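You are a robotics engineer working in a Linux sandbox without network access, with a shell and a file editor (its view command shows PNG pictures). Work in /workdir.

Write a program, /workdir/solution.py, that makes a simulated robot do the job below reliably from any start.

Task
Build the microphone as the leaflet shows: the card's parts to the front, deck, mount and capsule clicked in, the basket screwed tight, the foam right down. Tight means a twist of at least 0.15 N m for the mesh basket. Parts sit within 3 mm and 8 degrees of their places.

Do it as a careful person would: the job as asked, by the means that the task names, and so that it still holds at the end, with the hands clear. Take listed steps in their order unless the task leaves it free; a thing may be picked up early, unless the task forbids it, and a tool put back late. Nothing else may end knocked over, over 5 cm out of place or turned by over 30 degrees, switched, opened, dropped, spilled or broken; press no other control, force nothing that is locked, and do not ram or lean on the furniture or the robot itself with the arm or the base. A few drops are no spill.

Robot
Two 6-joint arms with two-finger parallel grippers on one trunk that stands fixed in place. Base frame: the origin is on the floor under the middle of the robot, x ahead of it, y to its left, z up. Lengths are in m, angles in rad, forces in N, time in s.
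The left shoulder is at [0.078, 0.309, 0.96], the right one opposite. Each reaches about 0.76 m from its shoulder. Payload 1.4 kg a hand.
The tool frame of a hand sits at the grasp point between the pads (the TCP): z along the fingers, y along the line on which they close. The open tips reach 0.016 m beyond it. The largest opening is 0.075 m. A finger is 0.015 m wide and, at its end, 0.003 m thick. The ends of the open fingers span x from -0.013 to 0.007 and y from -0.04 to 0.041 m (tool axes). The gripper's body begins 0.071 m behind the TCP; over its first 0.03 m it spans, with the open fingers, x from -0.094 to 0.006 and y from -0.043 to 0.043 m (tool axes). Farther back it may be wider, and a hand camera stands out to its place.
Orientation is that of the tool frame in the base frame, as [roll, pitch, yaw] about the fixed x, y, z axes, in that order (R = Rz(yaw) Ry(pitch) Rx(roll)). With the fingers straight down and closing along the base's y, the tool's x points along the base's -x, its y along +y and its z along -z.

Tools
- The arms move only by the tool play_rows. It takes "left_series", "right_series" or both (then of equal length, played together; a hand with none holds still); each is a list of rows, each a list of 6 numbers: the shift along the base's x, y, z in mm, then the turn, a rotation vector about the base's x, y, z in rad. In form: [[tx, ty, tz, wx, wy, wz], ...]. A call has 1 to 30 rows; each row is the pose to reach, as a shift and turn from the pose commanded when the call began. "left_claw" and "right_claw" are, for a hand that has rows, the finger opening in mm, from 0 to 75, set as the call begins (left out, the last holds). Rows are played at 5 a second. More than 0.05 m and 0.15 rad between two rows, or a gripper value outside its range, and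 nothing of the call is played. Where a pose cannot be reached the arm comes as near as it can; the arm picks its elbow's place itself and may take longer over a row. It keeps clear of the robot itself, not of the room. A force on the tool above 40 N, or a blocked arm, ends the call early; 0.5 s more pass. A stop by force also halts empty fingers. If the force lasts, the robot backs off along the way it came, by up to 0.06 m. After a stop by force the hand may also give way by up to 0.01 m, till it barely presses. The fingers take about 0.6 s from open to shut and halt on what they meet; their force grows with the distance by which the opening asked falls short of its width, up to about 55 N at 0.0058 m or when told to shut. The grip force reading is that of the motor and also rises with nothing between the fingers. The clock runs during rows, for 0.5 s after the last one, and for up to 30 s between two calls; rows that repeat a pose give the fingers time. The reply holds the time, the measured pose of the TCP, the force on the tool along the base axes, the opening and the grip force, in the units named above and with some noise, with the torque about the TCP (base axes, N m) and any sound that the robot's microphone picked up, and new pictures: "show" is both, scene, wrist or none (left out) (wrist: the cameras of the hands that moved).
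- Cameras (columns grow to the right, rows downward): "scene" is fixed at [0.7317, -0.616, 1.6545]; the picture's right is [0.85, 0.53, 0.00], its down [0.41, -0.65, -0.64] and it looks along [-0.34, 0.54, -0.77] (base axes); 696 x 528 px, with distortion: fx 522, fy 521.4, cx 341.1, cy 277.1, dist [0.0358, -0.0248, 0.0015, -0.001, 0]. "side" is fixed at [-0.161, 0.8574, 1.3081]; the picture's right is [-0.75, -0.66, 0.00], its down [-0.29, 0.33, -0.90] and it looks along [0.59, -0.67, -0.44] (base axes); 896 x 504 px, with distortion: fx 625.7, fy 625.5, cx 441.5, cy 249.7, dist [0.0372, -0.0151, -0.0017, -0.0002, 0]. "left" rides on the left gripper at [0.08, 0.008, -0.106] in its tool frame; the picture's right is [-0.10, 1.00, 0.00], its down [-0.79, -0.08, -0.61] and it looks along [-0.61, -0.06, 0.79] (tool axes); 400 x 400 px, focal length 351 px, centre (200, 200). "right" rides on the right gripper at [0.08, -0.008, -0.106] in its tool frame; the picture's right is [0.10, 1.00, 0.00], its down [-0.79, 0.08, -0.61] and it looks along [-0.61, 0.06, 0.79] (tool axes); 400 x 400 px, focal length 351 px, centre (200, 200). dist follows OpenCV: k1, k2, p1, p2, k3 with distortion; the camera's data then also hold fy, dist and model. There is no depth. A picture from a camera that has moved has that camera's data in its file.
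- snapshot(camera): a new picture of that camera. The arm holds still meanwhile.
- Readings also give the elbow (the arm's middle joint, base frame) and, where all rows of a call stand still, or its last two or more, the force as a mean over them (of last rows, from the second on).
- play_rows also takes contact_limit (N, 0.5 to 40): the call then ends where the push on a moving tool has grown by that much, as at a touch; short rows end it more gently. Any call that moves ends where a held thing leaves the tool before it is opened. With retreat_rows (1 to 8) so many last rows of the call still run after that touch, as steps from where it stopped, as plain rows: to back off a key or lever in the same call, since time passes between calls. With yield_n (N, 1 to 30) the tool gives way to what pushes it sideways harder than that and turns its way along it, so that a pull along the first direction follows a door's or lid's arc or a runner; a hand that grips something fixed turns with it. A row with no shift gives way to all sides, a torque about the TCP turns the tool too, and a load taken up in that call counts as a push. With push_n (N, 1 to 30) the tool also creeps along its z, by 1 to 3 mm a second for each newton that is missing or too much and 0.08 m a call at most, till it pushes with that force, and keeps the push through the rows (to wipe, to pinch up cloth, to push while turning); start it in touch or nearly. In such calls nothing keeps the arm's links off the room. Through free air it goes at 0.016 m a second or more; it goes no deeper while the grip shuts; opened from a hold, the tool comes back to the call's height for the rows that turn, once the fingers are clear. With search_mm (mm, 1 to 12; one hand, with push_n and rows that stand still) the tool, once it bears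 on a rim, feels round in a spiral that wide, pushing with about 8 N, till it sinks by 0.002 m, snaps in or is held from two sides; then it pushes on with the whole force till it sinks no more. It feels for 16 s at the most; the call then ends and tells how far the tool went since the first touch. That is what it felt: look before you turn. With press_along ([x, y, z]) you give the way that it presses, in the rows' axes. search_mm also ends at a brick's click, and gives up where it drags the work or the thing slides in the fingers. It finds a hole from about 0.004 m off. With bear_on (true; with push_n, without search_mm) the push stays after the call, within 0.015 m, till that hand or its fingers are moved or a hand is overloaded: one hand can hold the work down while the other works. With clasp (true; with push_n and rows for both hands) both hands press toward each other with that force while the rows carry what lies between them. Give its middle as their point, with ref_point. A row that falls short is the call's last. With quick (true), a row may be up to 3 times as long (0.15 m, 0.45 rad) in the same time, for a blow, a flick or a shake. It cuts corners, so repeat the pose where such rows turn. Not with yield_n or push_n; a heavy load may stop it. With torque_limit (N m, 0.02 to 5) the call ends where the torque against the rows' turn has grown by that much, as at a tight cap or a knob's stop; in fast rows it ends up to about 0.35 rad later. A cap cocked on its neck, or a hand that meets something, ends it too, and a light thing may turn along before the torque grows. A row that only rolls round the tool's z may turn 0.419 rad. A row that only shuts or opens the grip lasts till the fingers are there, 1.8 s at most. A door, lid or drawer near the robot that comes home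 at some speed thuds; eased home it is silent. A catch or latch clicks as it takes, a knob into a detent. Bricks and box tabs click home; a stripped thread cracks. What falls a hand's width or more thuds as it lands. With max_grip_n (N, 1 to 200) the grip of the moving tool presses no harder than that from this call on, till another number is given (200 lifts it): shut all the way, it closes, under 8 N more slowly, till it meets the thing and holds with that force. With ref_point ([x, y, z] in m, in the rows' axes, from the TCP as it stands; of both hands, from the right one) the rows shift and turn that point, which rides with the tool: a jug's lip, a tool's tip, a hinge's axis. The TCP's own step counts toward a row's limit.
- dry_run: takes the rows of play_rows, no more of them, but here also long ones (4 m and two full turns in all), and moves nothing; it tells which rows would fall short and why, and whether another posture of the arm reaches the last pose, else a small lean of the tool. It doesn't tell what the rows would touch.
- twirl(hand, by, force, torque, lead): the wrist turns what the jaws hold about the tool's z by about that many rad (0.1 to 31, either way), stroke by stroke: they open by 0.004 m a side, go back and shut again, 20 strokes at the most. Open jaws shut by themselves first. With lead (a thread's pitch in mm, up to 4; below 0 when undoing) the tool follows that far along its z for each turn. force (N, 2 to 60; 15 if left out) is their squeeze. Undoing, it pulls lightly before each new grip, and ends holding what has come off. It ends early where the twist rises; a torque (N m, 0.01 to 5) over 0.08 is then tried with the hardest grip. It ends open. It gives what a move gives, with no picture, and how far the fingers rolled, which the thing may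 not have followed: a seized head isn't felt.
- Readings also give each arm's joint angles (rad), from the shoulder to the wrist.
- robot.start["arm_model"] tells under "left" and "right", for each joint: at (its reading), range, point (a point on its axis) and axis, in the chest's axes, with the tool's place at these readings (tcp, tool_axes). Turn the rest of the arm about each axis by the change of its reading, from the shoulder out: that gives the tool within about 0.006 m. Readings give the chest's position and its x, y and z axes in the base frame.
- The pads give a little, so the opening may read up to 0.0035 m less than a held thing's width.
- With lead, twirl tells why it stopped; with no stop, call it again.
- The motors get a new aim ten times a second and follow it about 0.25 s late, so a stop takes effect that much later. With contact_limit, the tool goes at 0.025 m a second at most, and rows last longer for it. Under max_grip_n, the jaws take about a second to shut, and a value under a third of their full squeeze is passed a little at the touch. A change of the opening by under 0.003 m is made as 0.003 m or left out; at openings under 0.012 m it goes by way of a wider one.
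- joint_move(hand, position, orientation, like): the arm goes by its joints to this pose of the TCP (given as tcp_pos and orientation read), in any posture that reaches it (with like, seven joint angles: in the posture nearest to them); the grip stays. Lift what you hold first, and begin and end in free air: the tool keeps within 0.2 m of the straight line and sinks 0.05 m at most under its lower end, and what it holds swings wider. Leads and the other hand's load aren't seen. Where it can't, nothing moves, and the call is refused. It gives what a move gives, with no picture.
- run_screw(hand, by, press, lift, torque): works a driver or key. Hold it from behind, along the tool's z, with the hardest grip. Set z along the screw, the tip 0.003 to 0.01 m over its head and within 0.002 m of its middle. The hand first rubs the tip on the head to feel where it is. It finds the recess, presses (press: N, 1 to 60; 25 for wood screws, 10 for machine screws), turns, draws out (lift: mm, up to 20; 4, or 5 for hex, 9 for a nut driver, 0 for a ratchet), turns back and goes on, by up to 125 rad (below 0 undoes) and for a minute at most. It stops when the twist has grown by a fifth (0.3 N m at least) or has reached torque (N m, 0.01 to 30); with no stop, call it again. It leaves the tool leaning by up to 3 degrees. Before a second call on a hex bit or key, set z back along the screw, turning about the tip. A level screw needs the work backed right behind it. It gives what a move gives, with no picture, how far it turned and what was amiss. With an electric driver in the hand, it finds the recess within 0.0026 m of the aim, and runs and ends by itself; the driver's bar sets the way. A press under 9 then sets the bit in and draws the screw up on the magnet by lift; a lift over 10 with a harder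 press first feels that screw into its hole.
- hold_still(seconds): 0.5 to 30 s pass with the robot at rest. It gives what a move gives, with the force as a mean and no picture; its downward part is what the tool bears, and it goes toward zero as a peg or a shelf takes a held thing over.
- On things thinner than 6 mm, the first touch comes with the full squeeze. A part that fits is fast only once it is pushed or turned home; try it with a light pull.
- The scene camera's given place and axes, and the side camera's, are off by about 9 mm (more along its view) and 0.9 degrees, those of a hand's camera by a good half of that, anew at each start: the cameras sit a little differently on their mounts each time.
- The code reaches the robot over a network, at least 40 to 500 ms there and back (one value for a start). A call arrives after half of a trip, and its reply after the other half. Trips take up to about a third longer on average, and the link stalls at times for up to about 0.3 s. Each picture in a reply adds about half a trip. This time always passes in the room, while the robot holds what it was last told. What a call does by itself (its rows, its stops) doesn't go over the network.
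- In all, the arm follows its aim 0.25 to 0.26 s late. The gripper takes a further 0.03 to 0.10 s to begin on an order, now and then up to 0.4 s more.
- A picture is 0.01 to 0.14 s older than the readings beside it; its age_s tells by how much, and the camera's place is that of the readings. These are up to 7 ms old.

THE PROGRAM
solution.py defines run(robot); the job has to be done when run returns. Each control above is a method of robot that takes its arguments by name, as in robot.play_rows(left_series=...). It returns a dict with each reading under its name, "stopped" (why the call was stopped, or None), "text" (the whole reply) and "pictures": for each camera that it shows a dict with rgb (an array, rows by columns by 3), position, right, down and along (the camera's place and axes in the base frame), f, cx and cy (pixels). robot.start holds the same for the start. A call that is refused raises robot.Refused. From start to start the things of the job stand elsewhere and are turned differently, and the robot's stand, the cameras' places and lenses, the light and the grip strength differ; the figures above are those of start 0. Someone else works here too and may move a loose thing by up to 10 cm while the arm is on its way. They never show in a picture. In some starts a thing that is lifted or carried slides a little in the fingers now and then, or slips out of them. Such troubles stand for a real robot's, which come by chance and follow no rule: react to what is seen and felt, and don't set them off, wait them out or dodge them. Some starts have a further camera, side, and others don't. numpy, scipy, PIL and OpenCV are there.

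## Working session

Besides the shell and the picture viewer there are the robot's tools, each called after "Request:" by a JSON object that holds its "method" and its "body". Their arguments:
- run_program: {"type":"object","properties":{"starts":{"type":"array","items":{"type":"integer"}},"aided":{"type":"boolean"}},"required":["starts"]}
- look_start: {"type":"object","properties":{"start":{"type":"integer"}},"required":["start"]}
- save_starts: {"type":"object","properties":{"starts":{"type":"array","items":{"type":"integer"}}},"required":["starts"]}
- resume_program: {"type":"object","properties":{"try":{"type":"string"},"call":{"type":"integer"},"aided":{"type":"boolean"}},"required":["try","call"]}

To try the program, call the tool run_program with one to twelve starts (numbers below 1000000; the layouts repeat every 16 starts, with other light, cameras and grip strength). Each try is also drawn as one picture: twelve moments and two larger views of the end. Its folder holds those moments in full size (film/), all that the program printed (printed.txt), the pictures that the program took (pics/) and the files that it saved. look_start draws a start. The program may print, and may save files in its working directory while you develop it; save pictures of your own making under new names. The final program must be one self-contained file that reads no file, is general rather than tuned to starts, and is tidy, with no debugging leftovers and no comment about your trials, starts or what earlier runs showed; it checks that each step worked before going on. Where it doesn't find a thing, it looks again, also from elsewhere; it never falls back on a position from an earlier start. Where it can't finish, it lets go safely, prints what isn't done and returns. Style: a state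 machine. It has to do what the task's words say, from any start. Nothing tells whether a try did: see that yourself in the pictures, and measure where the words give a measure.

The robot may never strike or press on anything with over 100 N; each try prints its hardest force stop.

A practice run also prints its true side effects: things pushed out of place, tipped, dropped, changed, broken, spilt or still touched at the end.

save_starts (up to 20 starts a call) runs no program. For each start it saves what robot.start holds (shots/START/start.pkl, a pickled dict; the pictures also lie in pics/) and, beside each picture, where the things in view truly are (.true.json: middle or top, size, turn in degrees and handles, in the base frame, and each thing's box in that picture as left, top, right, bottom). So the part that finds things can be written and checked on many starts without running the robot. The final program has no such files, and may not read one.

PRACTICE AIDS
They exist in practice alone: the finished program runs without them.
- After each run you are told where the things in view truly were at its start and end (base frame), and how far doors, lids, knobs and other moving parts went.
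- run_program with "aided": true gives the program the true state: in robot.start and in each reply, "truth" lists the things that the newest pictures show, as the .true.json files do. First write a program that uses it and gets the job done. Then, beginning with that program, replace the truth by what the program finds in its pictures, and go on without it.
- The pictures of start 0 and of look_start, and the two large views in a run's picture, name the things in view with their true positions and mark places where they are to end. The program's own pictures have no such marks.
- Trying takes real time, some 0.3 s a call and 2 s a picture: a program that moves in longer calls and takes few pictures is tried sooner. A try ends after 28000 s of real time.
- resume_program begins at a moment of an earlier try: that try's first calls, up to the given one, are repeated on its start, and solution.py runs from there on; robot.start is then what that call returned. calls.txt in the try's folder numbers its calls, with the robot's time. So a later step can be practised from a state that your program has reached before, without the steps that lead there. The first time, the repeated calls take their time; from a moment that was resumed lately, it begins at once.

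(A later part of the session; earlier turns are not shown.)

Request:
{"method": "run_program", "body": {"starts": [147,148,151,152,155,156]}}

```text
start 147: the program ran to its end; ended at 1814 s after 731 calls; force stops 0; side effects: none; picture: runs/071_start147/film.png
truly, at the start (base frame, m): microphone foot middle [0.376, -0.025, 0.833], turned 149.0 degrees; circuit card middle [0.348, 0.095, 0.802], turned -89.0 degrees; body tube middle [0.491, -0.006, 0.809], turned 98.0 degrees; foam hood middle [0.383, -0.31, 0.801], turned -147.0 degrees; capsule deck middle [0.437, 0.187, 0.78], turned -89.0 degrees; capsule mount middle [0.337, 0.198, 0.774], turned 3.0 degrees; microphone capsule middle [0.33, -0.177, 0.774], turned 137.0 degrees; mesh basket middle [0.451, -0.168, 0.804], turned -89.0 degrees; microphone kit board middle [0.402, -0.034, 0.779], turned -89.0 degrees; cassette deck dub button middle [0.595, -0.075, 0.826], slid to -0.0 (shut 0.0, open 0.002); cassette deck rewind button middle [0.595, 0.085, 0.826], slid to -0.0 (shut 0.0, open 0.002); cassette deck input knob middle [0.61, -0.145, 0.831], turned to 162.0 degrees (shut 0.0, open 270.0); cassette deck power switch middle [0.609, 0.16, 0.835], turned to 0.0 degrees (shut 0.0, open 50.0); cassette deck stop button middle [0.595, -0.035, 0.826], slid to -0.0 (shut 0.0, open 0.002); cassette deck play button middle [0.595, 0.045, 0.826], slid to -0.0 (shut 0.0, open 0.002); cassette deck forward button middle [0.595, 0.005, 0.826], slid to -0.0 (shut 0.0, open 0.002)
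truly, at the end (base frame, m): microphone foot middle [0.363, -0.003, 0.833], turned -92.0 degrees; circuit card middle [0.357, -0.003, 0.856], turned -92.0 degrees; body tube middle [0.362, -0.003, 0.857], turned 115.0 degrees; foam hood middle [0.363, -0.004, 0.955], turned -153.0 degrees; capsule deck middle [0.363, -0.003, 0.902], turned -92.0 degrees; capsule mount middle [0.363, -0.003, 0.916], turned 88.0 degrees; microphone capsule middle [0.363, -0.003, 0.944], turned 88.0 degrees; mesh basket middle [0.363, -0.003, 0.942], turned -61.0 degrees; microphone leaflet middle [0.429, 0.55, 0.893], turned -89.0 degrees; disc writer verify button middle [0.58, -0.403, 0.802], slid to -0.0 (shut 0.0, open 0.002); disc writer write button middle [0.58, -0.287, 0.802], slid to -0.0 (shut 0.0, open 0.002); drum sampler erase button middle [0.585, -0.575, 0.807], slid to -0.0 (shut 0.0, open 0.002); microphone kit board middle [0.402, -0.033, 0.779], turned -89.0 degrees
truly, parts that move: cassette deck dub button slides from 0 (shut) to 2 (open) mm: -0 at the start, -0 to -0 on the way, -0 at the end; cassette deck rewind button slides from 0 (shut) to 2 (open) mm: -0 at the start, -0 to -0 on the way, -0 at the end; cassette deck input knob turns from 0 (shut) to 270 (open) degrees: 162 at the start, 162 to 162 on the way, 162 at the end; cassette deck power switch turns from 0 (shut) to 50 (open) degrees: 0 at the start, 0 to 0 on the way, 0 at the end; cassette deck stop button slides from 0 (shut) to 2 (open) mm: -0 at the start, -0 to -0 on the way, -0 at the end; cassette deck play button slides from 0 (shut) to 2 (open) mm: -0 at the start, -0 to -0 on the way, -0 at the end; cassette deck forward button slides from 0 (shut) to 2 (open) mm: -0 at the start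, -0 to -0 on the way, -0 at the end; disc writer verify button slides from 0 (shut) to 2 (open) mm: -0 at the start, -0 to -0 on the way, -0 at the end
take: a move ended early (stopped in row 6 (left hand): the held thing left the tool; the commanded pose is now the measured one)
take: a move ended early (stopped in row 6 (right hand): the held thing left the tool; the commanded pose is now the measured one)
The basket is tight at about 0.41 N m.
The microphone is built.

start 148: the program ran to its end; ended at 1309 s after 573 calls; force stops 0; side effects: none; picture: runs/071_start148/film.png
truly, at the start (base frame, m): microphone foot middle [0.388, -0.217, 0.833], turned 170.0 degrees; circuit card middle [0.352, -0.055, 0.802], turned -90.0 degrees; body tube middle [0.391, 0.142, 0.8], turned 70.0 degrees; foam hood middle [0.326, -0.394, 0.801], turned -76.0 degrees; capsule deck middle [0.444, 0.035, 0.78], turned -90.0 degrees; capsule mount middle [0.359, 0.035, 0.783], turned -90.0 degrees; microphone capsule middle [0.362, -0.349, 0.774], turned -178.0 degrees; mesh basket middle [0.446, -0.321, 0.804], turned -90.0 degrees; microphone kit board middle [0.402, -0.185, 0.779], turned -90.0 degrees; cassette deck dub button middle [0.595, -0.225, 0.826], slid to -0.0 (shut 0.0, open 0.002); cassette deck input knob middle [0.61, -0.295, 0.831], turned to 162.0 degrees (shut 0.0, open 270.0); cassette deck stop button middle [0.595, -0.185, 0.826], slid to -0.0 (shut 0.0, open 0.002); disc writer write button middle [0.58, -0.437, 0.802], slid to -0.0 (shut 0.0, open 0.002); cassette deck forward button middle [0.595, -0.145, 0.826], slid to -0.0 (shut 0.0, open 0.002); cassette deck power switch middle [0.609, 0.01, 0.835], turned to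 0.0 degrees (shut 0.0, open 50.0); cassette deck rewind button middle [0.595, -0.065, 0.826], slid to -0.0 (shut 0.0, open 0.002)
truly, at the end (base frame, m): microphone foot middle [0.368, -0.156, 0.833], turned -92.0 degrees; circuit card middle [0.362, -0.155, 0.856], turned -92.0 degrees; body tube middle [0.368, -0.156, 0.857], turned 72.0 degrees; foam hood middle [0.369, -0.156, 0.955], turned 44.0 degrees; capsule deck middle [0.368, -0.156, 0.902], turned -94.0 degrees; capsule mount middle [0.368, -0.156, 0.916], turned -93.0 degrees; microphone capsule middle [0.368, -0.156, 0.944], turned 89.0 degrees; mesh basket middle [0.368, -0.156, 0.942], turned -77.0 degrees; microphone leaflet middle [0.409, 0.441, 0.893], turned -89.0 degrees; microphone kit board middle [0.402, -0.185, 0.779], turned -91.0 degrees; disc writer write button middle [0.58, -0.437, 0.802], slid to -0.0 (shut 0.0, open 0.002); red test lead first plug middle [0.57, 0.366, 0.766], turned 180.0 degrees; cassette deck input knob middle [0.61, -0.295, 0.831], turned to 162.0 degrees (shut 0.0, open 270.0); cassette deck dub button middle [0.595, -0.225, 0.826], slid to -0.0 (shut 0.0, open 0.002); adapter drawer middle [0.482, 0.362, 0.638], slid to 0.0 (shut 0.0, open 0.336); disc writer verify button middle [0.58, -0.553, 0.802], slid to -0.0 (shut 0.0, open 0.002)
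truly, parts that move: cassette deck dub button slides from 0 (shut) to 2 (open) mm: -0 at the start, -0 to -0 on the way, -0 at the end; cassette deck input knob turns from 0 (shut) to 270 (open) degrees: 162 at the start, 162 to 162 on the way, 162 at the end; cassette deck stop button slides from 0 (shut) to 2 (open) mm: -0 at the start, -0 to -0 on the way, -0 at the end; disc writer write button slides from 0 (shut) to 2 (open) mm: -0 at the start, -0 to -0 on the way, -0 at the end; cassette deck forward button slides from 0 (shut) to 2 (open) mm: -0 at the start, -0 to -0 on the way, -0 at the end; cassette deck power switch turns from 0 (shut) to 50 (open) degrees: 0 at the start, 0 to 0 on the way, 0 at the end; cassette deck rewind button slides from 0 (shut) to 2 (open) mm: -0 at the start, -0 to -0 on the way, -0 at the end; cassette deck play button slides from 0 (shut) to 2 (open) mm: -0 at the start, -0 to -0 on the way, -0 at the end
The basket is tight at about 0.52 N m.
The microphone is built.

start 151: the program ran to its end; ended at 1858 s after 722 calls; force stops 0; side effects: none; picture: runs/071_start151/film.png
truly, at the start (base frame, m): microphone foot middle [0.542, -0.051, 0.833], turned -177.0 degrees; circuit card middle [0.458, 0.024, 0.774], turned -53.0 degrees; body tube middle [0.419, -0.11, 0.809], turned -13.0 degrees; foam hood middle [0.493, -0.271, 0.801], turned -159.0 degrees; capsule deck middle [0.543, 0.186, 0.78], turned -88.0 degrees; capsule mount middle [0.468, 0.168, 0.774], turned 162.0 degrees; microphone capsule middle [0.473, -0.167, 0.794], turned -88.0 degrees; mesh basket middle [0.561, -0.149, 0.792], turned 162.0 degrees; microphone kit board middle [0.513, -0.035, 0.779], turned -88.0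 degrees; cassette deck power switch middle [0.709, 0.11, 0.835], turned to 0.0 degrees (shut 0.0, open 50.0); microphone leaflet middle [0.536, 0.479, 0.893], turned -87.0 degrees; cassette deck rewind button middle [0.695, 0.035, 0.826], slid to -0.0 (shut 0.0, open 0.002); cassette deck play button middle [0.695, -0.005, 0.826], slid to -0.0 (shut 0.0, open 0.002); cassette deck dub button middle [0.695, -0.125, 0.826], slid to -0.0 (shut 0.0, open 0.002); cable tester test button middle [0.692, 0.295, 0.807], slid to -0.0 (shut 0.0, open 0.002)
truly, at the end (base frame, m): microphone foot middle [0.506, -0.049, 0.833], turned 91.0 degrees; circuit card middle [0.512, -0.048, 0.856], turned 91.0 degrees; body tube middle [0.506, -0.049, 0.857], turned -9.0 degrees; foam hood middle [0.507, -0.048, 0.955], turned -159.0 degrees; capsule deck middle [0.506, -0.049, 0.902], turned -90.0 degrees; capsule mount middle [0.506, -0.049, 0.916], turned 89.0 degrees; microphone capsule middle [0.506, -0.049, 0.944], turned -91.0 degrees; mesh basket middle [0.506, -0.049, 0.942], turned -100.0 degrees; microphone leaflet middle [0.536, 0.479, 0.893], turned -87.0 degrees
truly, parts that move: cassette deck power switch turns from 0 (shut) to 50 (open) degrees: 0 at the start, 0 to 0 on the way, 0 at the end; cassette deck rewind button slides from 0 (shut) to 2 (open) mm: -0 at the start, -0 to -0 on the way, -0 at the end; cassette deck play button slides from 0 (shut) to 2 (open) mm: -0 at the start, -0 to -0 on the way, -0 at the end; cassette deck dub button slides from 0 (shut) to 2 (open) mm: -0 at the start, -0 to -0 on the way, -0 at the end; cable tester test button slides from 0 (shut) to 2 (open) mm: -0 at the start, -0 to -0 on the way, -0 at the end; cassette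 deck forward button slides from 0 (shut) to 2 (open) mm: -0 at the start, -0 to -0 on the way, -0 at the end; cassette deck stop button slides from 0 (shut) to 2 (open) mm: -0 at the start, -0 to -0 on the way, -0 at the end; cassette deck input knob turns from 0 (shut) to 270 (open) degrees: 162 at the start, 162 to 162 on the way, 162 at the end
take: the deck is not where it was expected
The basket is tight at about 0.41 N m.
take: a move ended early (stopped in row 3 (right hand): the held thing left the tool; the commanded pose is now the measured one)
insert: a move ended early (stopped in row 8 (right hand): the held thing left the tool; the commanded pose is now the measured one)
The microphone is built.

start 152: the program ran to its end; ended at 1723 s after 710 calls; force stops 0; side effects: none; picture: runs/071_start152/film.png
truly, at the start (base frame, m): microphone foot middle [0.408, -0.144, 0.833], turned -72.0 degrees; circuit card middle [0.402, 0.017, 0.774], turned -76.0 degrees; body tube middle [0.573, -0.081, 0.807], turned -89.0 degrees; foam hood middle [0.536, -0.515, 0.792], turned 112.0 degrees; capsule deck middle [0.5, 0.065, 0.78], turned -90.0 degrees; capsule mount middle [0.415, 0.065, 0.783], turned -90.0 degrees; microphone capsule middle [0.398, -0.31, 0.774], turned -120.0 degrees; mesh basket middle [0.505, -0.29, 0.804], turned -90.0 degrees; microphone leaflet middle [0.486, 0.381, 0.893], turned -89.0 degrees; microphone kit board middle [0.46, -0.155, 0.779], turned -90.0 degrees; cassette deck dub button middle [0.645, -0.225, 0.826], slid to -0.0 (shut 0.0, open 0.002); cassette deck stop button middle [0.645, -0.185, 0.826], slid to -0.0 (shut 0.0, open 0.002); cassette deck forward button middle [0.645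, -0.145, 0.826], slid to -0.0 (shut 0.0, open 0.002); cassette deck input knob middle [0.66, -0.295, 0.831], turned to 162.0 degrees (shut 0.0, open 270.0); cassette deck play button middle [0.645, -0.105, 0.826], slid to -0.0 (shut 0.0, open 0.002); cassette deck rewind button middle [0.645, -0.065, 0.826], slid to -0.0 (shut 0.0, open 0.002)
truly, at the end (base frame, m): microphone foot middle [0.407, -0.143, 0.833], turned 89.0 degrees; circuit card middle [0.413, -0.143, 0.856], turned 89.0 degrees; body tube middle [0.407, -0.143, 0.857], turned -21.0 degrees; foam hood middle [0.407, -0.143, 0.955], turned 167.0 degrees; capsule deck middle [0.408, -0.143, 0.902], turned -88.0 degrees; capsule mount middle [0.408, -0.143, 0.916], turned -91.0 degrees; microphone capsule middle [0.408, -0.143, 0.944], turned 88.0 degrees; mesh basket middle [0.408, -0.143, 0.942], turned -73.0 degrees; microphone leaflet middle [0.486, 0.381, 0.893], turned -89.0 degrees; microphone kit board middle [0.46, -0.155, 0.779], turned -90.0 degrees; disc writer write button middle [0.63, -0.437, 0.802], slid to -0.0 (shut 0.0, open 0.002)
truly, parts that move: cassette deck dub button slides from 0 (shut) to 2 (open) mm: -0 at the start, -0 to -0 on the way, -0 at the end; cassette deck stop button slides from 0 (shut) to 2 (open) mm: -0 at the start, -0 to -0 on the way, -0 at the end; cassette deck forward button slides from 0 (shut) to 2 (open) mm: -0 at the start, -0 to -0 on the way, -0 at the end; cassette deck input knob turns from 0 (shut) to 270 (open) degrees: 162 at the start, 162 to 162 on the way, 162 at the end; cassette deck play button slides from 0 (shut) to 2 (open) mm: -0 at the start, -0 to -0 on the way, -0 at the end; cassette deck rewind button slides from 0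 (shut) to 2 (open) mm: -0 at the start, -0 to -0 on the way, -0 at the end; adapter drawer slides from 0 (shut) to 336 (open) mm: 0 at the start, 0 to 0 on the way, 0 at the end; disc writer write button slides from 0 (shut) to 2 (open) mm: -0 at the start, -0 to -0 on the way, -0 at the end
The basket is tight at about 0.43 N m.
The microphone is built.

start 155: the program ran to its end; ended at 1565 s after 636 calls; force stops 0; side effects: none; picture: runs/071_start155/film.png
truly, at the start (base frame, m): microphone foot middle [0.502, 0.03, 0.833], turned 75.0 degrees; circuit card middle [0.399, 0.077, 0.774], turned 40.0 degrees; body tube middle [0.556, 0.185, 0.809], turned -117.0 degrees; foam hood middle [0.485, -0.305, 0.792], turned -172.0 degrees; capsule deck middle [0.482, 0.263, 0.78], turned 173.0 degrees; capsule mount middle [0.415, 0.265, 0.783], turned -90.0 degrees; microphone capsule middle [0.415, -0.085, 0.794], turned -90.0 degrees; mesh basket middle [0.505, -0.09, 0.804], turned -90.0 degrees; microphone kit board middle [0.46, 0.045, 0.779], turned -90.0 degrees; cassette deck power switch middle [0.659, 0.21, 0.835], turned to 0.0 degrees (shut 0.0, open 50.0); cassette deck rewind button middle [0.645, 0.135, 0.826], slid to -0.0 (shut 0.0, open 0.002); cable tester test button middle [0.642, 0.395, 0.807], slid to -0.0 (shut 0.0, open 0.002); microphone leaflet middle [0.446, 0.608, 0.893], turned -90.0 degrees; cassette deck play button middle [0.645, 0.095, 0.826], slid to -0.0 (shut 0.0, open 0.002); disc writer verify button middle [0.63, -0.353, 0.802], slid to -0.0 (shut 0.0, open 0.002); drum sampler erase button middle [0.635, -0.525, 0.807], slid to -0.0 (shut 0.0, open 0.002)
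truly, at the end (base frame, m): microphone foot middle [0.451, -0.009, 0.833], turned 87.0 degrees; circuit card middle [0.457, -0.009, 0.856], turned 87.0 degrees; body tube middle [0.451, -0.009, 0.857], turned -180.0 degrees; foam hood middle [0.451, -0.01, 0.955], turned -104.0 degrees; capsule deck middle [0.451, -0.009, 0.902], turned 87.0 degrees; capsule mount middle [0.451, -0.009, 0.916], turned -92.0 degrees; microphone capsule middle [0.451, -0.009, 0.944], turned -94.0 degrees; mesh basket middle [0.451, -0.009, 0.942], turned -99.0 degrees; microphone leaflet middle [0.446, 0.608, 0.893], turned -90.0 degrees; cable tester test button middle [0.642, 0.395, 0.807], slid to -0.0 (shut 0.0, open 0.002); disc writer verify button middle [0.63, -0.353, 0.802], slid to -0.0 (shut 0.0, open 0.002)
truly, parts that move: cassette deck power switch turns from 0 (shut) to 50 (open) degrees: 0 at the start, 0 to 0 on the way, 0 at the end; cassette deck rewind button slides from 0 (shut) to 2 (open) mm: -0 at the start, -0 to -0 on the way, -0 at the end; cable tester test button slides from 0 (shut) to 2 (open) mm: -0 at the start, -0 to -0 on the way, -0 at the end; cassette deck play button slides from 0 (shut) to 2 (open) mm: -0 at the start, -0 to -0 on the way, -0 at the end; disc writer verify button slides from 0 (shut) to 2 (open) mm: -0 at the start, -0 to -0 on the way, -0 at the end; drum sampler erase button slides from 0 (shut) to 2 (open) mm: -0 at the start, -0 to -0 on the way, -0 at the end; cassette deck forward button slides from 0 (shut) to 2 (open) mm: -0 at the start, -0 to -0 on the way, -0 at the end; cassette deck stop button slides from 0 (shut) to 2 (open) mm: -0 at the start, -0 to -0 on the way, -0 at the end
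The basket is tight at about 0.41 N m.
The microphone is built.

start 156: the program ran to its end; ended at 1617 s after 696 calls; force stops 0; side effects: none; picture: runs/071_start156/film.png
truly, at the start (base frame, m): microphone foot middle [0.558, -0.101, 0.833], turned 120.0 degrees; circuit card middle [0.436, -0.007, 0.774], turned -5.0 degrees; body tube middle [0.597, 0.022, 0.809], turned -42.0 degrees; foam hood middle [0.497, -0.385, 0.801], turned 48.0 degrees; capsule deck middle [0.525, 0.116, 0.78], turned 18.0 degrees; capsule mount middle [0.447, 0.105, 0.774], turned 136.0 degrees; microphone capsule middle [0.464, -0.246, 0.794], turned -90.0 degrees; mesh basket middle [0.534, -0.268, 0.792], turned 9.0 degrees; microphone leaflet middle [0.535, 0.437, 0.893], turned -93.0 degrees
truly, at the end (base frame, m): microphone foot middle [0.474, -0.115, 0.833], turned 88.0 degrees; circuit card middle [0.479, -0.116, 0.856], turned 88.0 degrees; body tube middle [0.474, -0.115, 0.857], turned -73.0 degrees; foam hood middle [0.474, -0.114, 0.955], turned 78.0 degrees; capsule deck middle [0.474, -0.115, 0.902], turned -92.0 degrees; capsule mount middle [0.474, -0.115, 0.916], turned 89.0 degrees; microphone capsule middle [0.474, -0.115, 0.944], turned -90.0 degrees; mesh basket middle [0.474, -0.115, 0.942], turned 101.0 degrees; microphone leaflet middle [0.535, 0.437, 0.893], turned -93.0 degrees
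truly, parts that move: cassette deck power switch turns from 0 (shut) to 50 (open) degrees: 0 at the start, 0 to 0 on the way, 0 at the end; cable tester test button slides from 0 (shut) to 2 (open) mm: -0 at the start, -0 to -0 on the way, -0 at the end; cassette deck rewind button slides from 0 (shut) to 2 (open) mm: -0 at the start, -0 to -0 on the way, -0 at the end; cassette deck forward button slides from 0 (shut) to 2 (open) mm: -0 at the start, -0 to -0 on the way, -0 at the end; cassette deck stop button slides from 0 (shut) to 2 (open) mm: -0 at the start, -0 to -0 on the way, -0 at the end; cassette deck play button slides from 0 (shut) to 2 (open) mm: -0 at the start, -0 to -0 on the way, -0 at the end; cassette deck dub button slides from 0 (shut) to 2 (open) mm: -0 at the start, -0 to -0 on the way, -0 at the end; cassette deck input knob turns from 0 (shut) to 270 (open) degrees: 162 at the start, 162 to 162 on the way, 162 at the end
insert: the mount is the other way round
The basket is tight at about 0.43 N m.
The microphone is built.
```

```bash
cd /workdir; for s in 147 151; do echo == $s; grep -n -i -E "left the tool|thud|pop|leant" runs/071_start$s/calls.txt | cut -c1-260 | head -20; done; head -3 runs/071_start147/calls.txt | cut -c1-300; ls runs/071_start147/pics | wc -l
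```

```text
== 147
== 151
1 0.9 s joint_move
2 1.8 s joint_move
3 7.3 s play_rows
196
```

View /workdir/runs/071_start147/film.png

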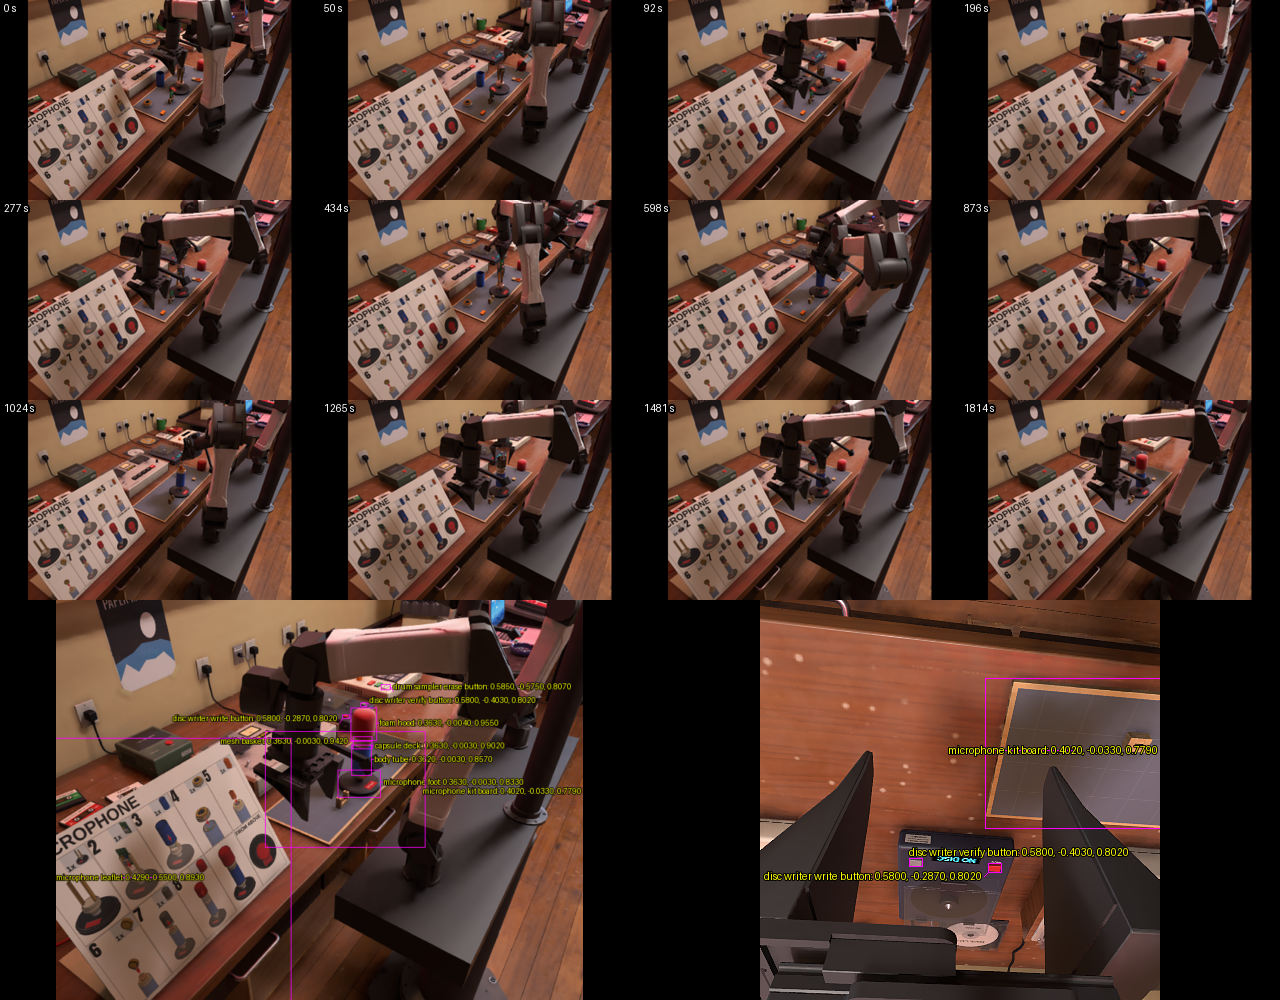

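Request:
{"method": "run_program", "body": {"starts": [149,150,153,154]}}

```text
start 149: the program ran to its end; ended at 1677 s after 767 calls; force stops 0; side effects: none; picture: runs/072_start149/film.png
truly, at the start (base frame, m): microphone foot middle [0.504, 0.035, 0.833], turned -56.0 degrees; circuit card middle [0.466, 0.207, 0.774], turned 179.0 degrees; body tube middle [0.538, 0.408, 0.785], turned -17.0 degrees; foam hood middle [0.541, -0.267, 0.792], turned 170.0 degrees; capsule deck middle [0.525, 0.276, 0.78], turned -90.0 degrees; capsule mount middle [0.44, 0.277, 0.783], turned -90.0 degrees; microphone capsule middle [0.467, -0.102, 0.774], turned 22.0 degrees; mesh basket middle [0.515, -0.068, 0.792], turned 68.0 degrees; microphone kit board middle [0.484, 0.057, 0.779], turned -90.0 degrees; cassette deck power switch middle [0.659, 0.21, 0.835], turned to 0.0 degrees (shut 0.0, open 50.0); cassette deck rewind button middle [0.645, 0.135, 0.826], slid to -0.0 (shut 0.0, open 0.002); cassette deck play button middle [0.645, 0.095, 0.826], slid to -0.0 (shut 0.0, open 0.002); disc writer verify button middle [0.63, -0.353, 0.802], slid to -0.0 (shut 0.0, open 0.002); cassette deck forward button middle [0.645, 0.055, 0.826], slid to -0.0 (shut 0.0, open 0.002); drum sampler erase button middle [0.635, -0.525, 0.807], slid to -0.0 (shut 0.0, open 0.002); cable tester test button middle [0.642, 0.395, 0.807], slid to -0.0 (shut 0.0, open 0.002)
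truly, at the end (base frame, m): microphone foot middle [0.447, 0.041, 0.833], turned 88.0 degrees; circuit card middle [0.452, 0.041, 0.856], turned 88.0 degrees; body tube middle [0.446, 0.042, 0.857], turned -158.0 degrees; foam hood middle [0.447, 0.042, 0.955], turned -141.0 degrees; capsule deck middle [0.447, 0.041, 0.902], turned -93.0 degrees; capsule mount middle [0.447, 0.041, 0.916], turned -92.0 degrees; microphone capsule middle [0.447, 0.041, 0.944], turned 88.0 degrees; mesh basket middle [0.447, 0.041, 0.942], turned -89.0 degrees; microphone leaflet middle [0.485, 0.649, 0.893], turned -87.0 degrees; disc writer verify button middle [0.63, -0.353, 0.802], slid to -0.0 (shut 0.0, open 0.002)
truly, parts that move: cassette deck power switch turns from 0 (shut) to 50 (open) degrees: 0 at the start, 0 to 0 on the way, 0 at the end; cassette deck rewind button slides from 0 (shut) to 2 (open) mm: -0 at the start, -0 to -0 on the way, -0 at the end; cassette deck play button slides from 0 (shut) to 2 (open) mm: -0 at the start, -0 to -0 on the way, -0 at the end; disc writer verify button slides from 0 (shut) to 2 (open) mm: -0 at the start, -0 to -0 on the way, -0 at the end; cassette deck forward button slides from 0 (shut) to 2 (open) mm: -0 at the start, -0 to -0 on the way, -0 at the end; drum sampler erase button slides from 0 (shut) to 2 (open) mm: -0 at the start, -0 to -0 on the way, -0 at the end; cable tester test button slides from 0 (shut) to 2 (open) mm: -0 at the start, -0 to -0 on the way, -0 at the end; cassette deck stop button slides from 0 (shut) to 2 (open) mm: -0 at the start, -0 to -0 on the way, -0 at the end
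The basket is tight at about 0.37 N m.
take: a move ended early (stopped in row 5 (right hand): the held thing left the tool; the commanded pose is now the measured one)
The microphone is built.

start 150: the program ran to its end; ended at 1630 s after 664 calls; force stops 0; side effects: none; picture: runs/072_start150/film.png
truly, at the start (base frame, m): microphone foot middle [0.423, 0.021, 0.833], turned -115.0 degrees; circuit card middle [0.401, 0.167, 0.802], turned -89.0 degrees; body tube middle [0.505, 0.145, 0.809], turned -155.0 degrees; foam hood middle [0.433, -0.189, 0.801], turned -144.0 degrees; capsule deck middle [0.491, 0.258, 0.78], turned -89.0 degrees; capsule mount middle [0.406, 0.258, 0.783], turned -89.0 degrees; microphone capsule middle [0.419, -0.125, 0.774], turned 134.0 degrees; mesh basket middle [0.5, -0.096, 0.804], turned -89.0 degrees; microphone kit board middle [0.454, 0.038, 0.779], turned -89.0 degrees; cassette deck power switch middle [0.659, 0.21, 0.835], turned to 0.0 degrees (shut 0.0, open 50.0); cassette deck rewind button middle [0.645, 0.135, 0.826], slid to -0.0 (shut 0.0, open 0.002); cassette deck input knob middle [0.66, -0.095, 0.831], turned to 162.0 degrees (shut 0.0, open 270.0); cassette deck dub button middle [0.645, -0.025, 0.826], slid to -0.0 (shut 0.0, open 0.002); cassette deck play button middle [0.645, 0.095, 0.826], slid to -0.0 (shut 0.0, open 0.002); cassette deck stop button middle [0.645, 0.015, 0.826], slid to -0.0 (shut 0.0, open 0.002); cable tester test button middle [0.642, 0.395, 0.807], slid to -0.0 (shut 0.0, open 0.002)
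truly, at the end (base frame, m): microphone foot middle [0.419, 0.008, 0.833], turned -92.0 degrees; circuit card middle [0.414, 0.009, 0.856], turned -92.0 degrees; body tube middle [0.419, 0.009, 0.857], turned 169.0 degrees; foam hood middle [0.419, 0.008, 0.955], turned 166.0 degrees; capsule deck middle [0.419, 0.008, 0.902], turned -92.0 degrees; capsule mount middle [0.419, 0.008, 0.916], turned -91.0 degrees; microphone capsule middle [0.419, 0.008, 0.944], turned 89.0 degrees; mesh basket middle [0.419, 0.008, 0.942], turned -70.0 degrees; microphone leaflet middle [0.454, 0.592, 0.893], turned -88.0 degrees; disc writer verify button middle [0.63, -0.353, 0.802], slid to -0.0 (shut 0.0, open 0.002); cable tester test button middle [0.642, 0.395, 0.807], slid to -0.0 (shut 0.0, open 0.002)
truly, parts that move: cassette deck power switch turns from 0 (shut) to 50 (open) degrees: 0 at the start, 0 to 0 on the way, 0 at the end; cassette deck rewind button slides from 0 (shut) to 2 (open) mm: -0 at the start, -0 to -0 on the way, -0 at the end; cassette deck input knob turns from 0 (shut) to 270 (open) degrees: 162 at the start, 162 to 162 on the way, 162 at the end; cassette deck dub button slides from 0 (shut) to 2 (open) mm: -0 at the start, -0 to -0 on the way, -0 at the end; cassette deck play button slides from 0 (shut) to 2 (open) mm: -0 at the start, -0 to -0 on the way, -0 at the end; cassette deck stop button slides from 0 (shut) to 2 (open) mm: -0 at the start, -0 to -0 on the way, -0 at the end; cable tester test button slides from 0 (shut) to 2 (open) mm: -0 at the start, -0 to -0 on the way, -0 at the end; cassette deck forward button slides from 0 (shut) to 2 (open) mm: -0 at the start, -0 to -0 on the way, -0 at the end
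take: the tube is not where it was expected
The basket is tight at about 0.44 N m.
The microphone is built.

start 153: the program ran to its end; ended at 1641 s after 709 calls; force stops 0; side effects: none; picture: runs/072_start153/film.png
truly, at the start (base frame, m): microphone foot middle [0.404, -0.083, 0.833], turned -17.0 degrees; circuit card middle [0.432, 0.068, 0.774], turned -82.0 degrees; body tube middle [0.448, 0.252, 0.8], turned -135.0 degrees; foam hood middle [0.422, -0.4, 0.798], turned 47.0 degrees; capsule deck middle [0.511, 0.117, 0.78], turned -89.0 degrees; capsule mount middle [0.413, 0.108, 0.774], turned -35.0 degrees; microphone capsule middle [0.433, -0.234, 0.794], turned -89.0 degrees; mesh basket middle [0.51, -0.238, 0.792], turned 178.0 degrees; microphone leaflet middle [0.449, 0.531, 0.893], turned -90.0 degrees; microphone kit board middle [0.475, -0.103, 0.779], turned -89.0 degrees; cassette deck dub button middle [0.645, -0.125, 0.826], slid to -0.0 (shut 0.0, open 0.002); cassette deck stop button middle [0.645, -0.085, 0.826], slid to -0.0 (shut 0.0, open 0.002); cassette deck input knob middle [0.66, -0.195, 0.831], turned to 162.0 degrees (shut 0.0, open 270.0); cassette deck forward button middle [0.645, -0.045, 0.826], slid to -0.0 (shut 0.0, open 0.002); cassette deck play button middle [0.645, -0.005, 0.826], slid to -0.0 (shut 0.0, open 0.002); disc writer write button middle [0.63, -0.337, 0.802], slid to -0.0 (shut 0.0, open 0.002)
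truly, at the end (base frame, m): microphone foot middle [0.404, -0.084, 0.833], turned 88.0 degrees; circuit card middle [0.41, -0.084, 0.856], turned 88.0 degrees; body tube middle [0.404, -0.084, 0.857], turned 96.0 degrees; foam hood middle [0.403, -0.084, 0.955], turned 128.0 degrees; capsule deck middle [0.404, -0.084, 0.902], turned -94.0 degrees; capsule mount middle [0.404, -0.084, 0.916], turned 88.0 degrees; microphone capsule middle [0.404, -0.084, 0.944], turned -93.0 degrees; mesh basket middle [0.404, -0.084, 0.942], turned 157.0 degrees; microphone leaflet middle [0.449, 0.531, 0.893], turned -90.0 degrees; microphone kit board middle [0.476, -0.103, 0.779], turned -89.0 degrees; disc writer write button middle [0.63, -0.337, 0.802], slid to -0.0 (shut 0.0, open 0.002); disc writer verify button middle [0.63, -0.453, 0.802], slid to -0.0 (shut 0.0, open 0.002); cable tester test button middle [0.642, 0.295, 0.807], slid to -0.0 (shut 0.0, open 0.002); red test lead first plug middle [0.62, 0.466, 0.766], turned 180.0 degrees
truly, parts that move: cassette deck dub button slides from 0 (shut) to 2 (open) mm: -0 at the start, -0 to -0 on the way, -0 at the end; cassette deck stop button slides from 0 (shut) to 2 (open) mm: -0 at the start, -0 to -0 on the way, -0 at the end; cassette deck input knob turns from 0 (shut) to 270 (open) degrees: 162 at the start, 162 to 162 on the way, 162 at the end; cassette deck forward button slides from 0 (shut) to 2 (open) mm: -0 at the start, -0 to -0 on the way, -0 at the end; cassette deck play button slides from 0 (shut) to 2 (open) mm: -0 at the start, -0 to -0 on the way, -0 at the end; disc writer write button slides from 0 (shut) to 2 (open) mm: -0 at the start, -0 to -0 on the way, -0 at the end; disc writer verify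 button slides from 0 (shut) to 2 (open) mm: -0 at the start, -0 to -0 on the way, -0 at the end; cassette deck rewind button slides from 0 (shut) to 2 (open) mm: -0 at the start, -0 to -0 on the way, -0 at the end
take: the deck is not where it was expected
The basket is tight at about 0.45 N m.
The microphone is built.

start 154: the program ran to its end; ended at 1559 s after 664 calls; force stops 0; side effects: none; picture: runs/072_start154/film.png
truly, at the start (base frame, m): microphone foot middle [0.446, -0.091, 0.833], turned -170.0 degrees; circuit card middle [0.453, 0.025, 0.774], turned -80.0 degrees; body tube middle [0.442, 0.279, 0.8], turned -91.0 degrees; foam hood middle [0.557, -0.342, 0.801], turned -109.0 degrees; capsule deck middle [0.554, 0.157, 0.78], turned -91.0 degrees; capsule mount middle [0.45, 0.157, 0.774], turned -160.0 degrees; microphone capsule middle [0.464, -0.192, 0.794], turned -91.0 degrees; mesh basket middle [0.554, -0.198, 0.804], turned -91.0 degrees; microphone leaflet middle [0.537, 0.546, 0.893], turned -87.0 degrees
truly, at the end (base frame, m): microphone foot middle [0.465, -0.093, 0.833], turned 87.0 degrees; circuit card middle [0.47, -0.093, 0.856], turned 87.0 degrees; body tube middle [0.465, -0.093, 0.857], turned 151.0 degrees; foam hood middle [0.464, -0.093, 0.955], turned -81.0 degrees; capsule deck middle [0.465, -0.093, 0.902], turned -92.0 degrees; capsule mount middle [0.465, -0.093, 0.916], turned 87.0 degrees; microphone capsule middle [0.465, -0.093, 0.944], turned -94.0 degrees; mesh basket middle [0.465, -0.093, 0.942], turned -80.0 degrees; microphone leaflet middle [0.537, 0.546, 0.893], turned -87.0 degrees
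truly, parts that move: cassette deck rewind button slides from 0 (shut) to 2 (open) mm: -0 at the start, -0 to -0 on the way, -0 at the end; cassette deck play button slides from 0 (shut) to 2 (open) mm: -0 at the start, -0 to -0 on the way, -0 at the end; cassette deck forward button slides from 0 (shut) to 2 (open) mm: -0 at the start, -0 to -0 on the way, -0 at the end; cassette deck power switch turns from 0 (shut) to 50 (open) degrees: 0 at the start, 0 to 0 on the way, 0 at the end; cassette deck stop button slides from 0 (shut) to 2 (open) mm: -0 at the start, -0 to -0 on the way, -0 at the end; cassette deck dub button slides from 0 (shut) to 2 (open) mm: -0 at the start, -0 to -0 on the way, -0 at the end; battery drawer slides from 0 (shut) to 336 (open) mm: 0 at the start, 0 to 0 on the way, 0 at the end; cassette deck input knob turns from 0 (shut) to 270 (open) degrees: 162 at the start, 162 to 162 on the way, 162 at the end
set_down: a move ended early (stopped in row 9 (right hand): the held thing left the tool; the commanded pose is now the measured one)
The basket is tight at about 0.42 N m.
The microphone is built.
```

```bash
cd /workdir && cmp solution.py /tmp/final_071.py && echo same; cat dev/pp.py; for r in 071_start147 072_start154; do ls runs/$r/pics | grep png | tr '\n' ' ' | sed 's/.png//g;s/_left/L/g;s/_right/R/g'; echo; done; head -c 600 runs/072_start154/printed.txt
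```

```text
same
"""usage: pp.py cols scale RUN:NNNh ...: montage of saved wrist pictures -> /tmp/m.png"""
import sys,cv2,numpy as np
ims=[]
for a in sys.argv[3:]:
    run,rest=a.split(':')
    for p in rest.split(','):
        im=cv2.imread(f"/workdir/runs/{run}/pics/{p[:-1]}_{'left' if p[-1]=='L' else 'right'}.png")
        im=cv2.rotate((255*(im[:330]/255.)**.7).astype(np.uint8),cv2.ROTATE_180);cv2.putText(im,run[-3:]+' '+p,(4,16),0,.6,(0,255,255),2);ims.append(im)
c,s=int(sys.argv[1]),float(sys.argv[2]);ims+=[ims[0]*0]*(-len(ims)%c)
cv2.imwrite('/tmp/m.png',cv2.resize(np.vstack([np.hstack(ims[k:k+c]) for k in range(0,len(ims),c)]),None,fx=s,fy=s,interpolation=cv2.INTER_AREA))
000L 000R 000_scene 000_side 007L 013R 018L 020L 024L 028L 030L 035R 037R 040R 043R 045R 053L 073L 075L 079R 082R 087R 111R 116R 131L 133L 137R 139R 144L 177L 180L 181L 194L 194R 197L 197R 199L 199R 209R 213R 235L 235R 247L 247R 266L 266R 276L 276R 285R 293L 306L 306R 313L 313R 326R 329L 334R 339L 354L 354R 357L 357R 367L 367R 380R 384R 407R 411R 426R 434R 440L 456L 456R 459L 459R 470R 474R 496R 499R 514L 514R 521L 521R 527L 527R 535L 535R 545L 545R 554R 557R 756R 759R 774L 774R 782L 782R 792R 
000L 000R 000_scene 000_side 006L 010R 016L 019L 021L 024L 027L 033R 035R 038R 040R 043R 049R 070L 072L 077R 080R 084R 111R 115R 133R 141R 146R 160L 160R 164L 164R 166L 166R 178R 183L 199L 199R 206L 206R 209L 209R 221L 221R 227L 227R 238R 243L 259L 259R 270L 270R 286R 290R 296L 297L 309L 316L 324R 346L 346R 357L 357R 373R 376R 395L 395R 402L 402R 415R 419R 438L 438R 441L 441R 452L 452R 456L 456R 465R 468R 675R 677R 690L 690R 697L 697R 699L 699R 704L 704R 708L 708R 717R 
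set_down: a move ended early (stopped in row 9 (right hand): the held thing left the tool; the commanded pose is now the measured one)
The basket is tight at about 0.42 N m.
The microphone is built.
```

View /workdir/runs/072_start154/film.png

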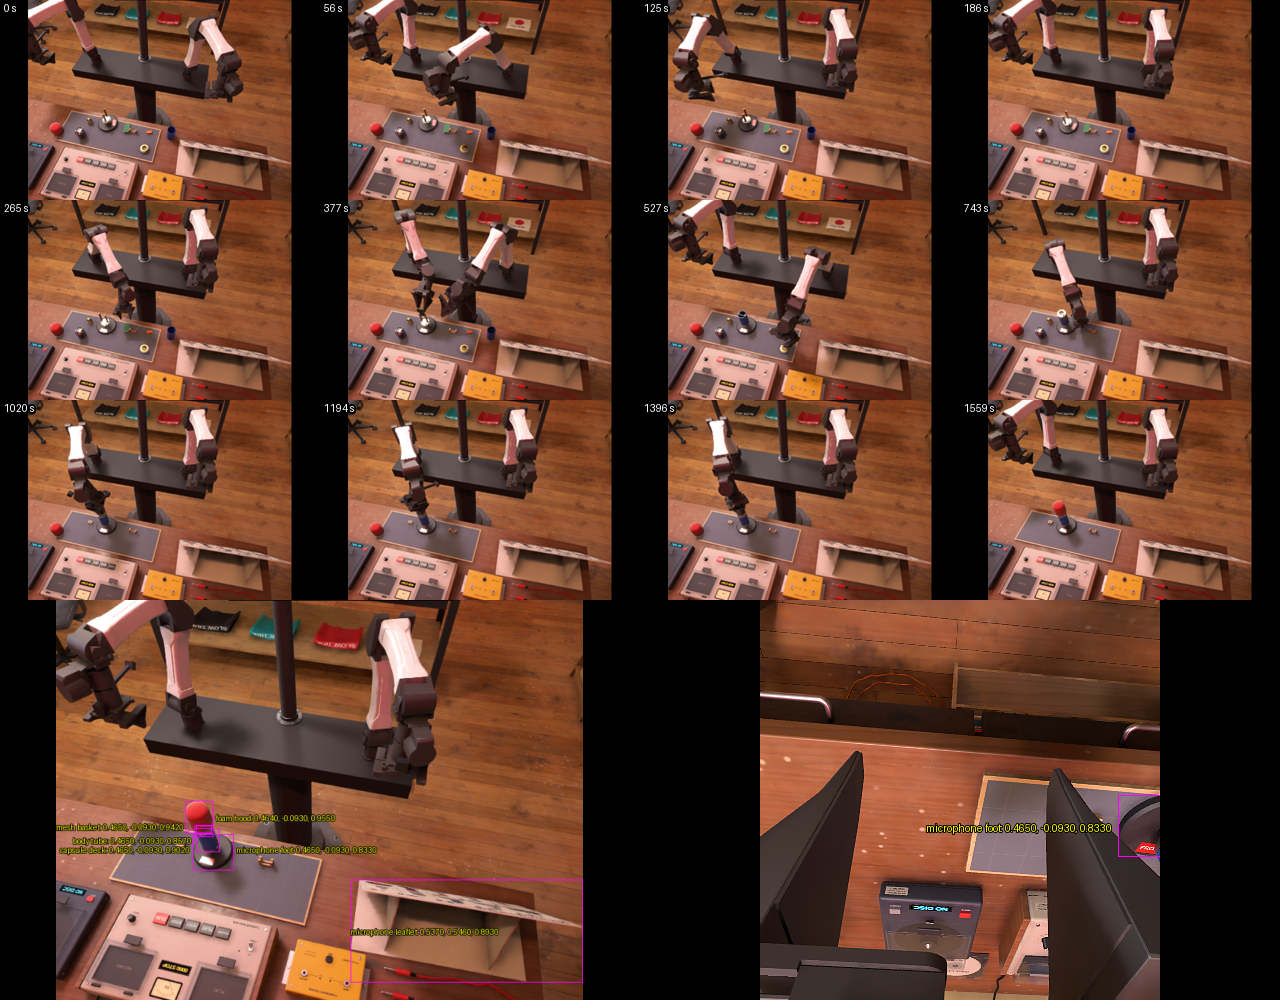

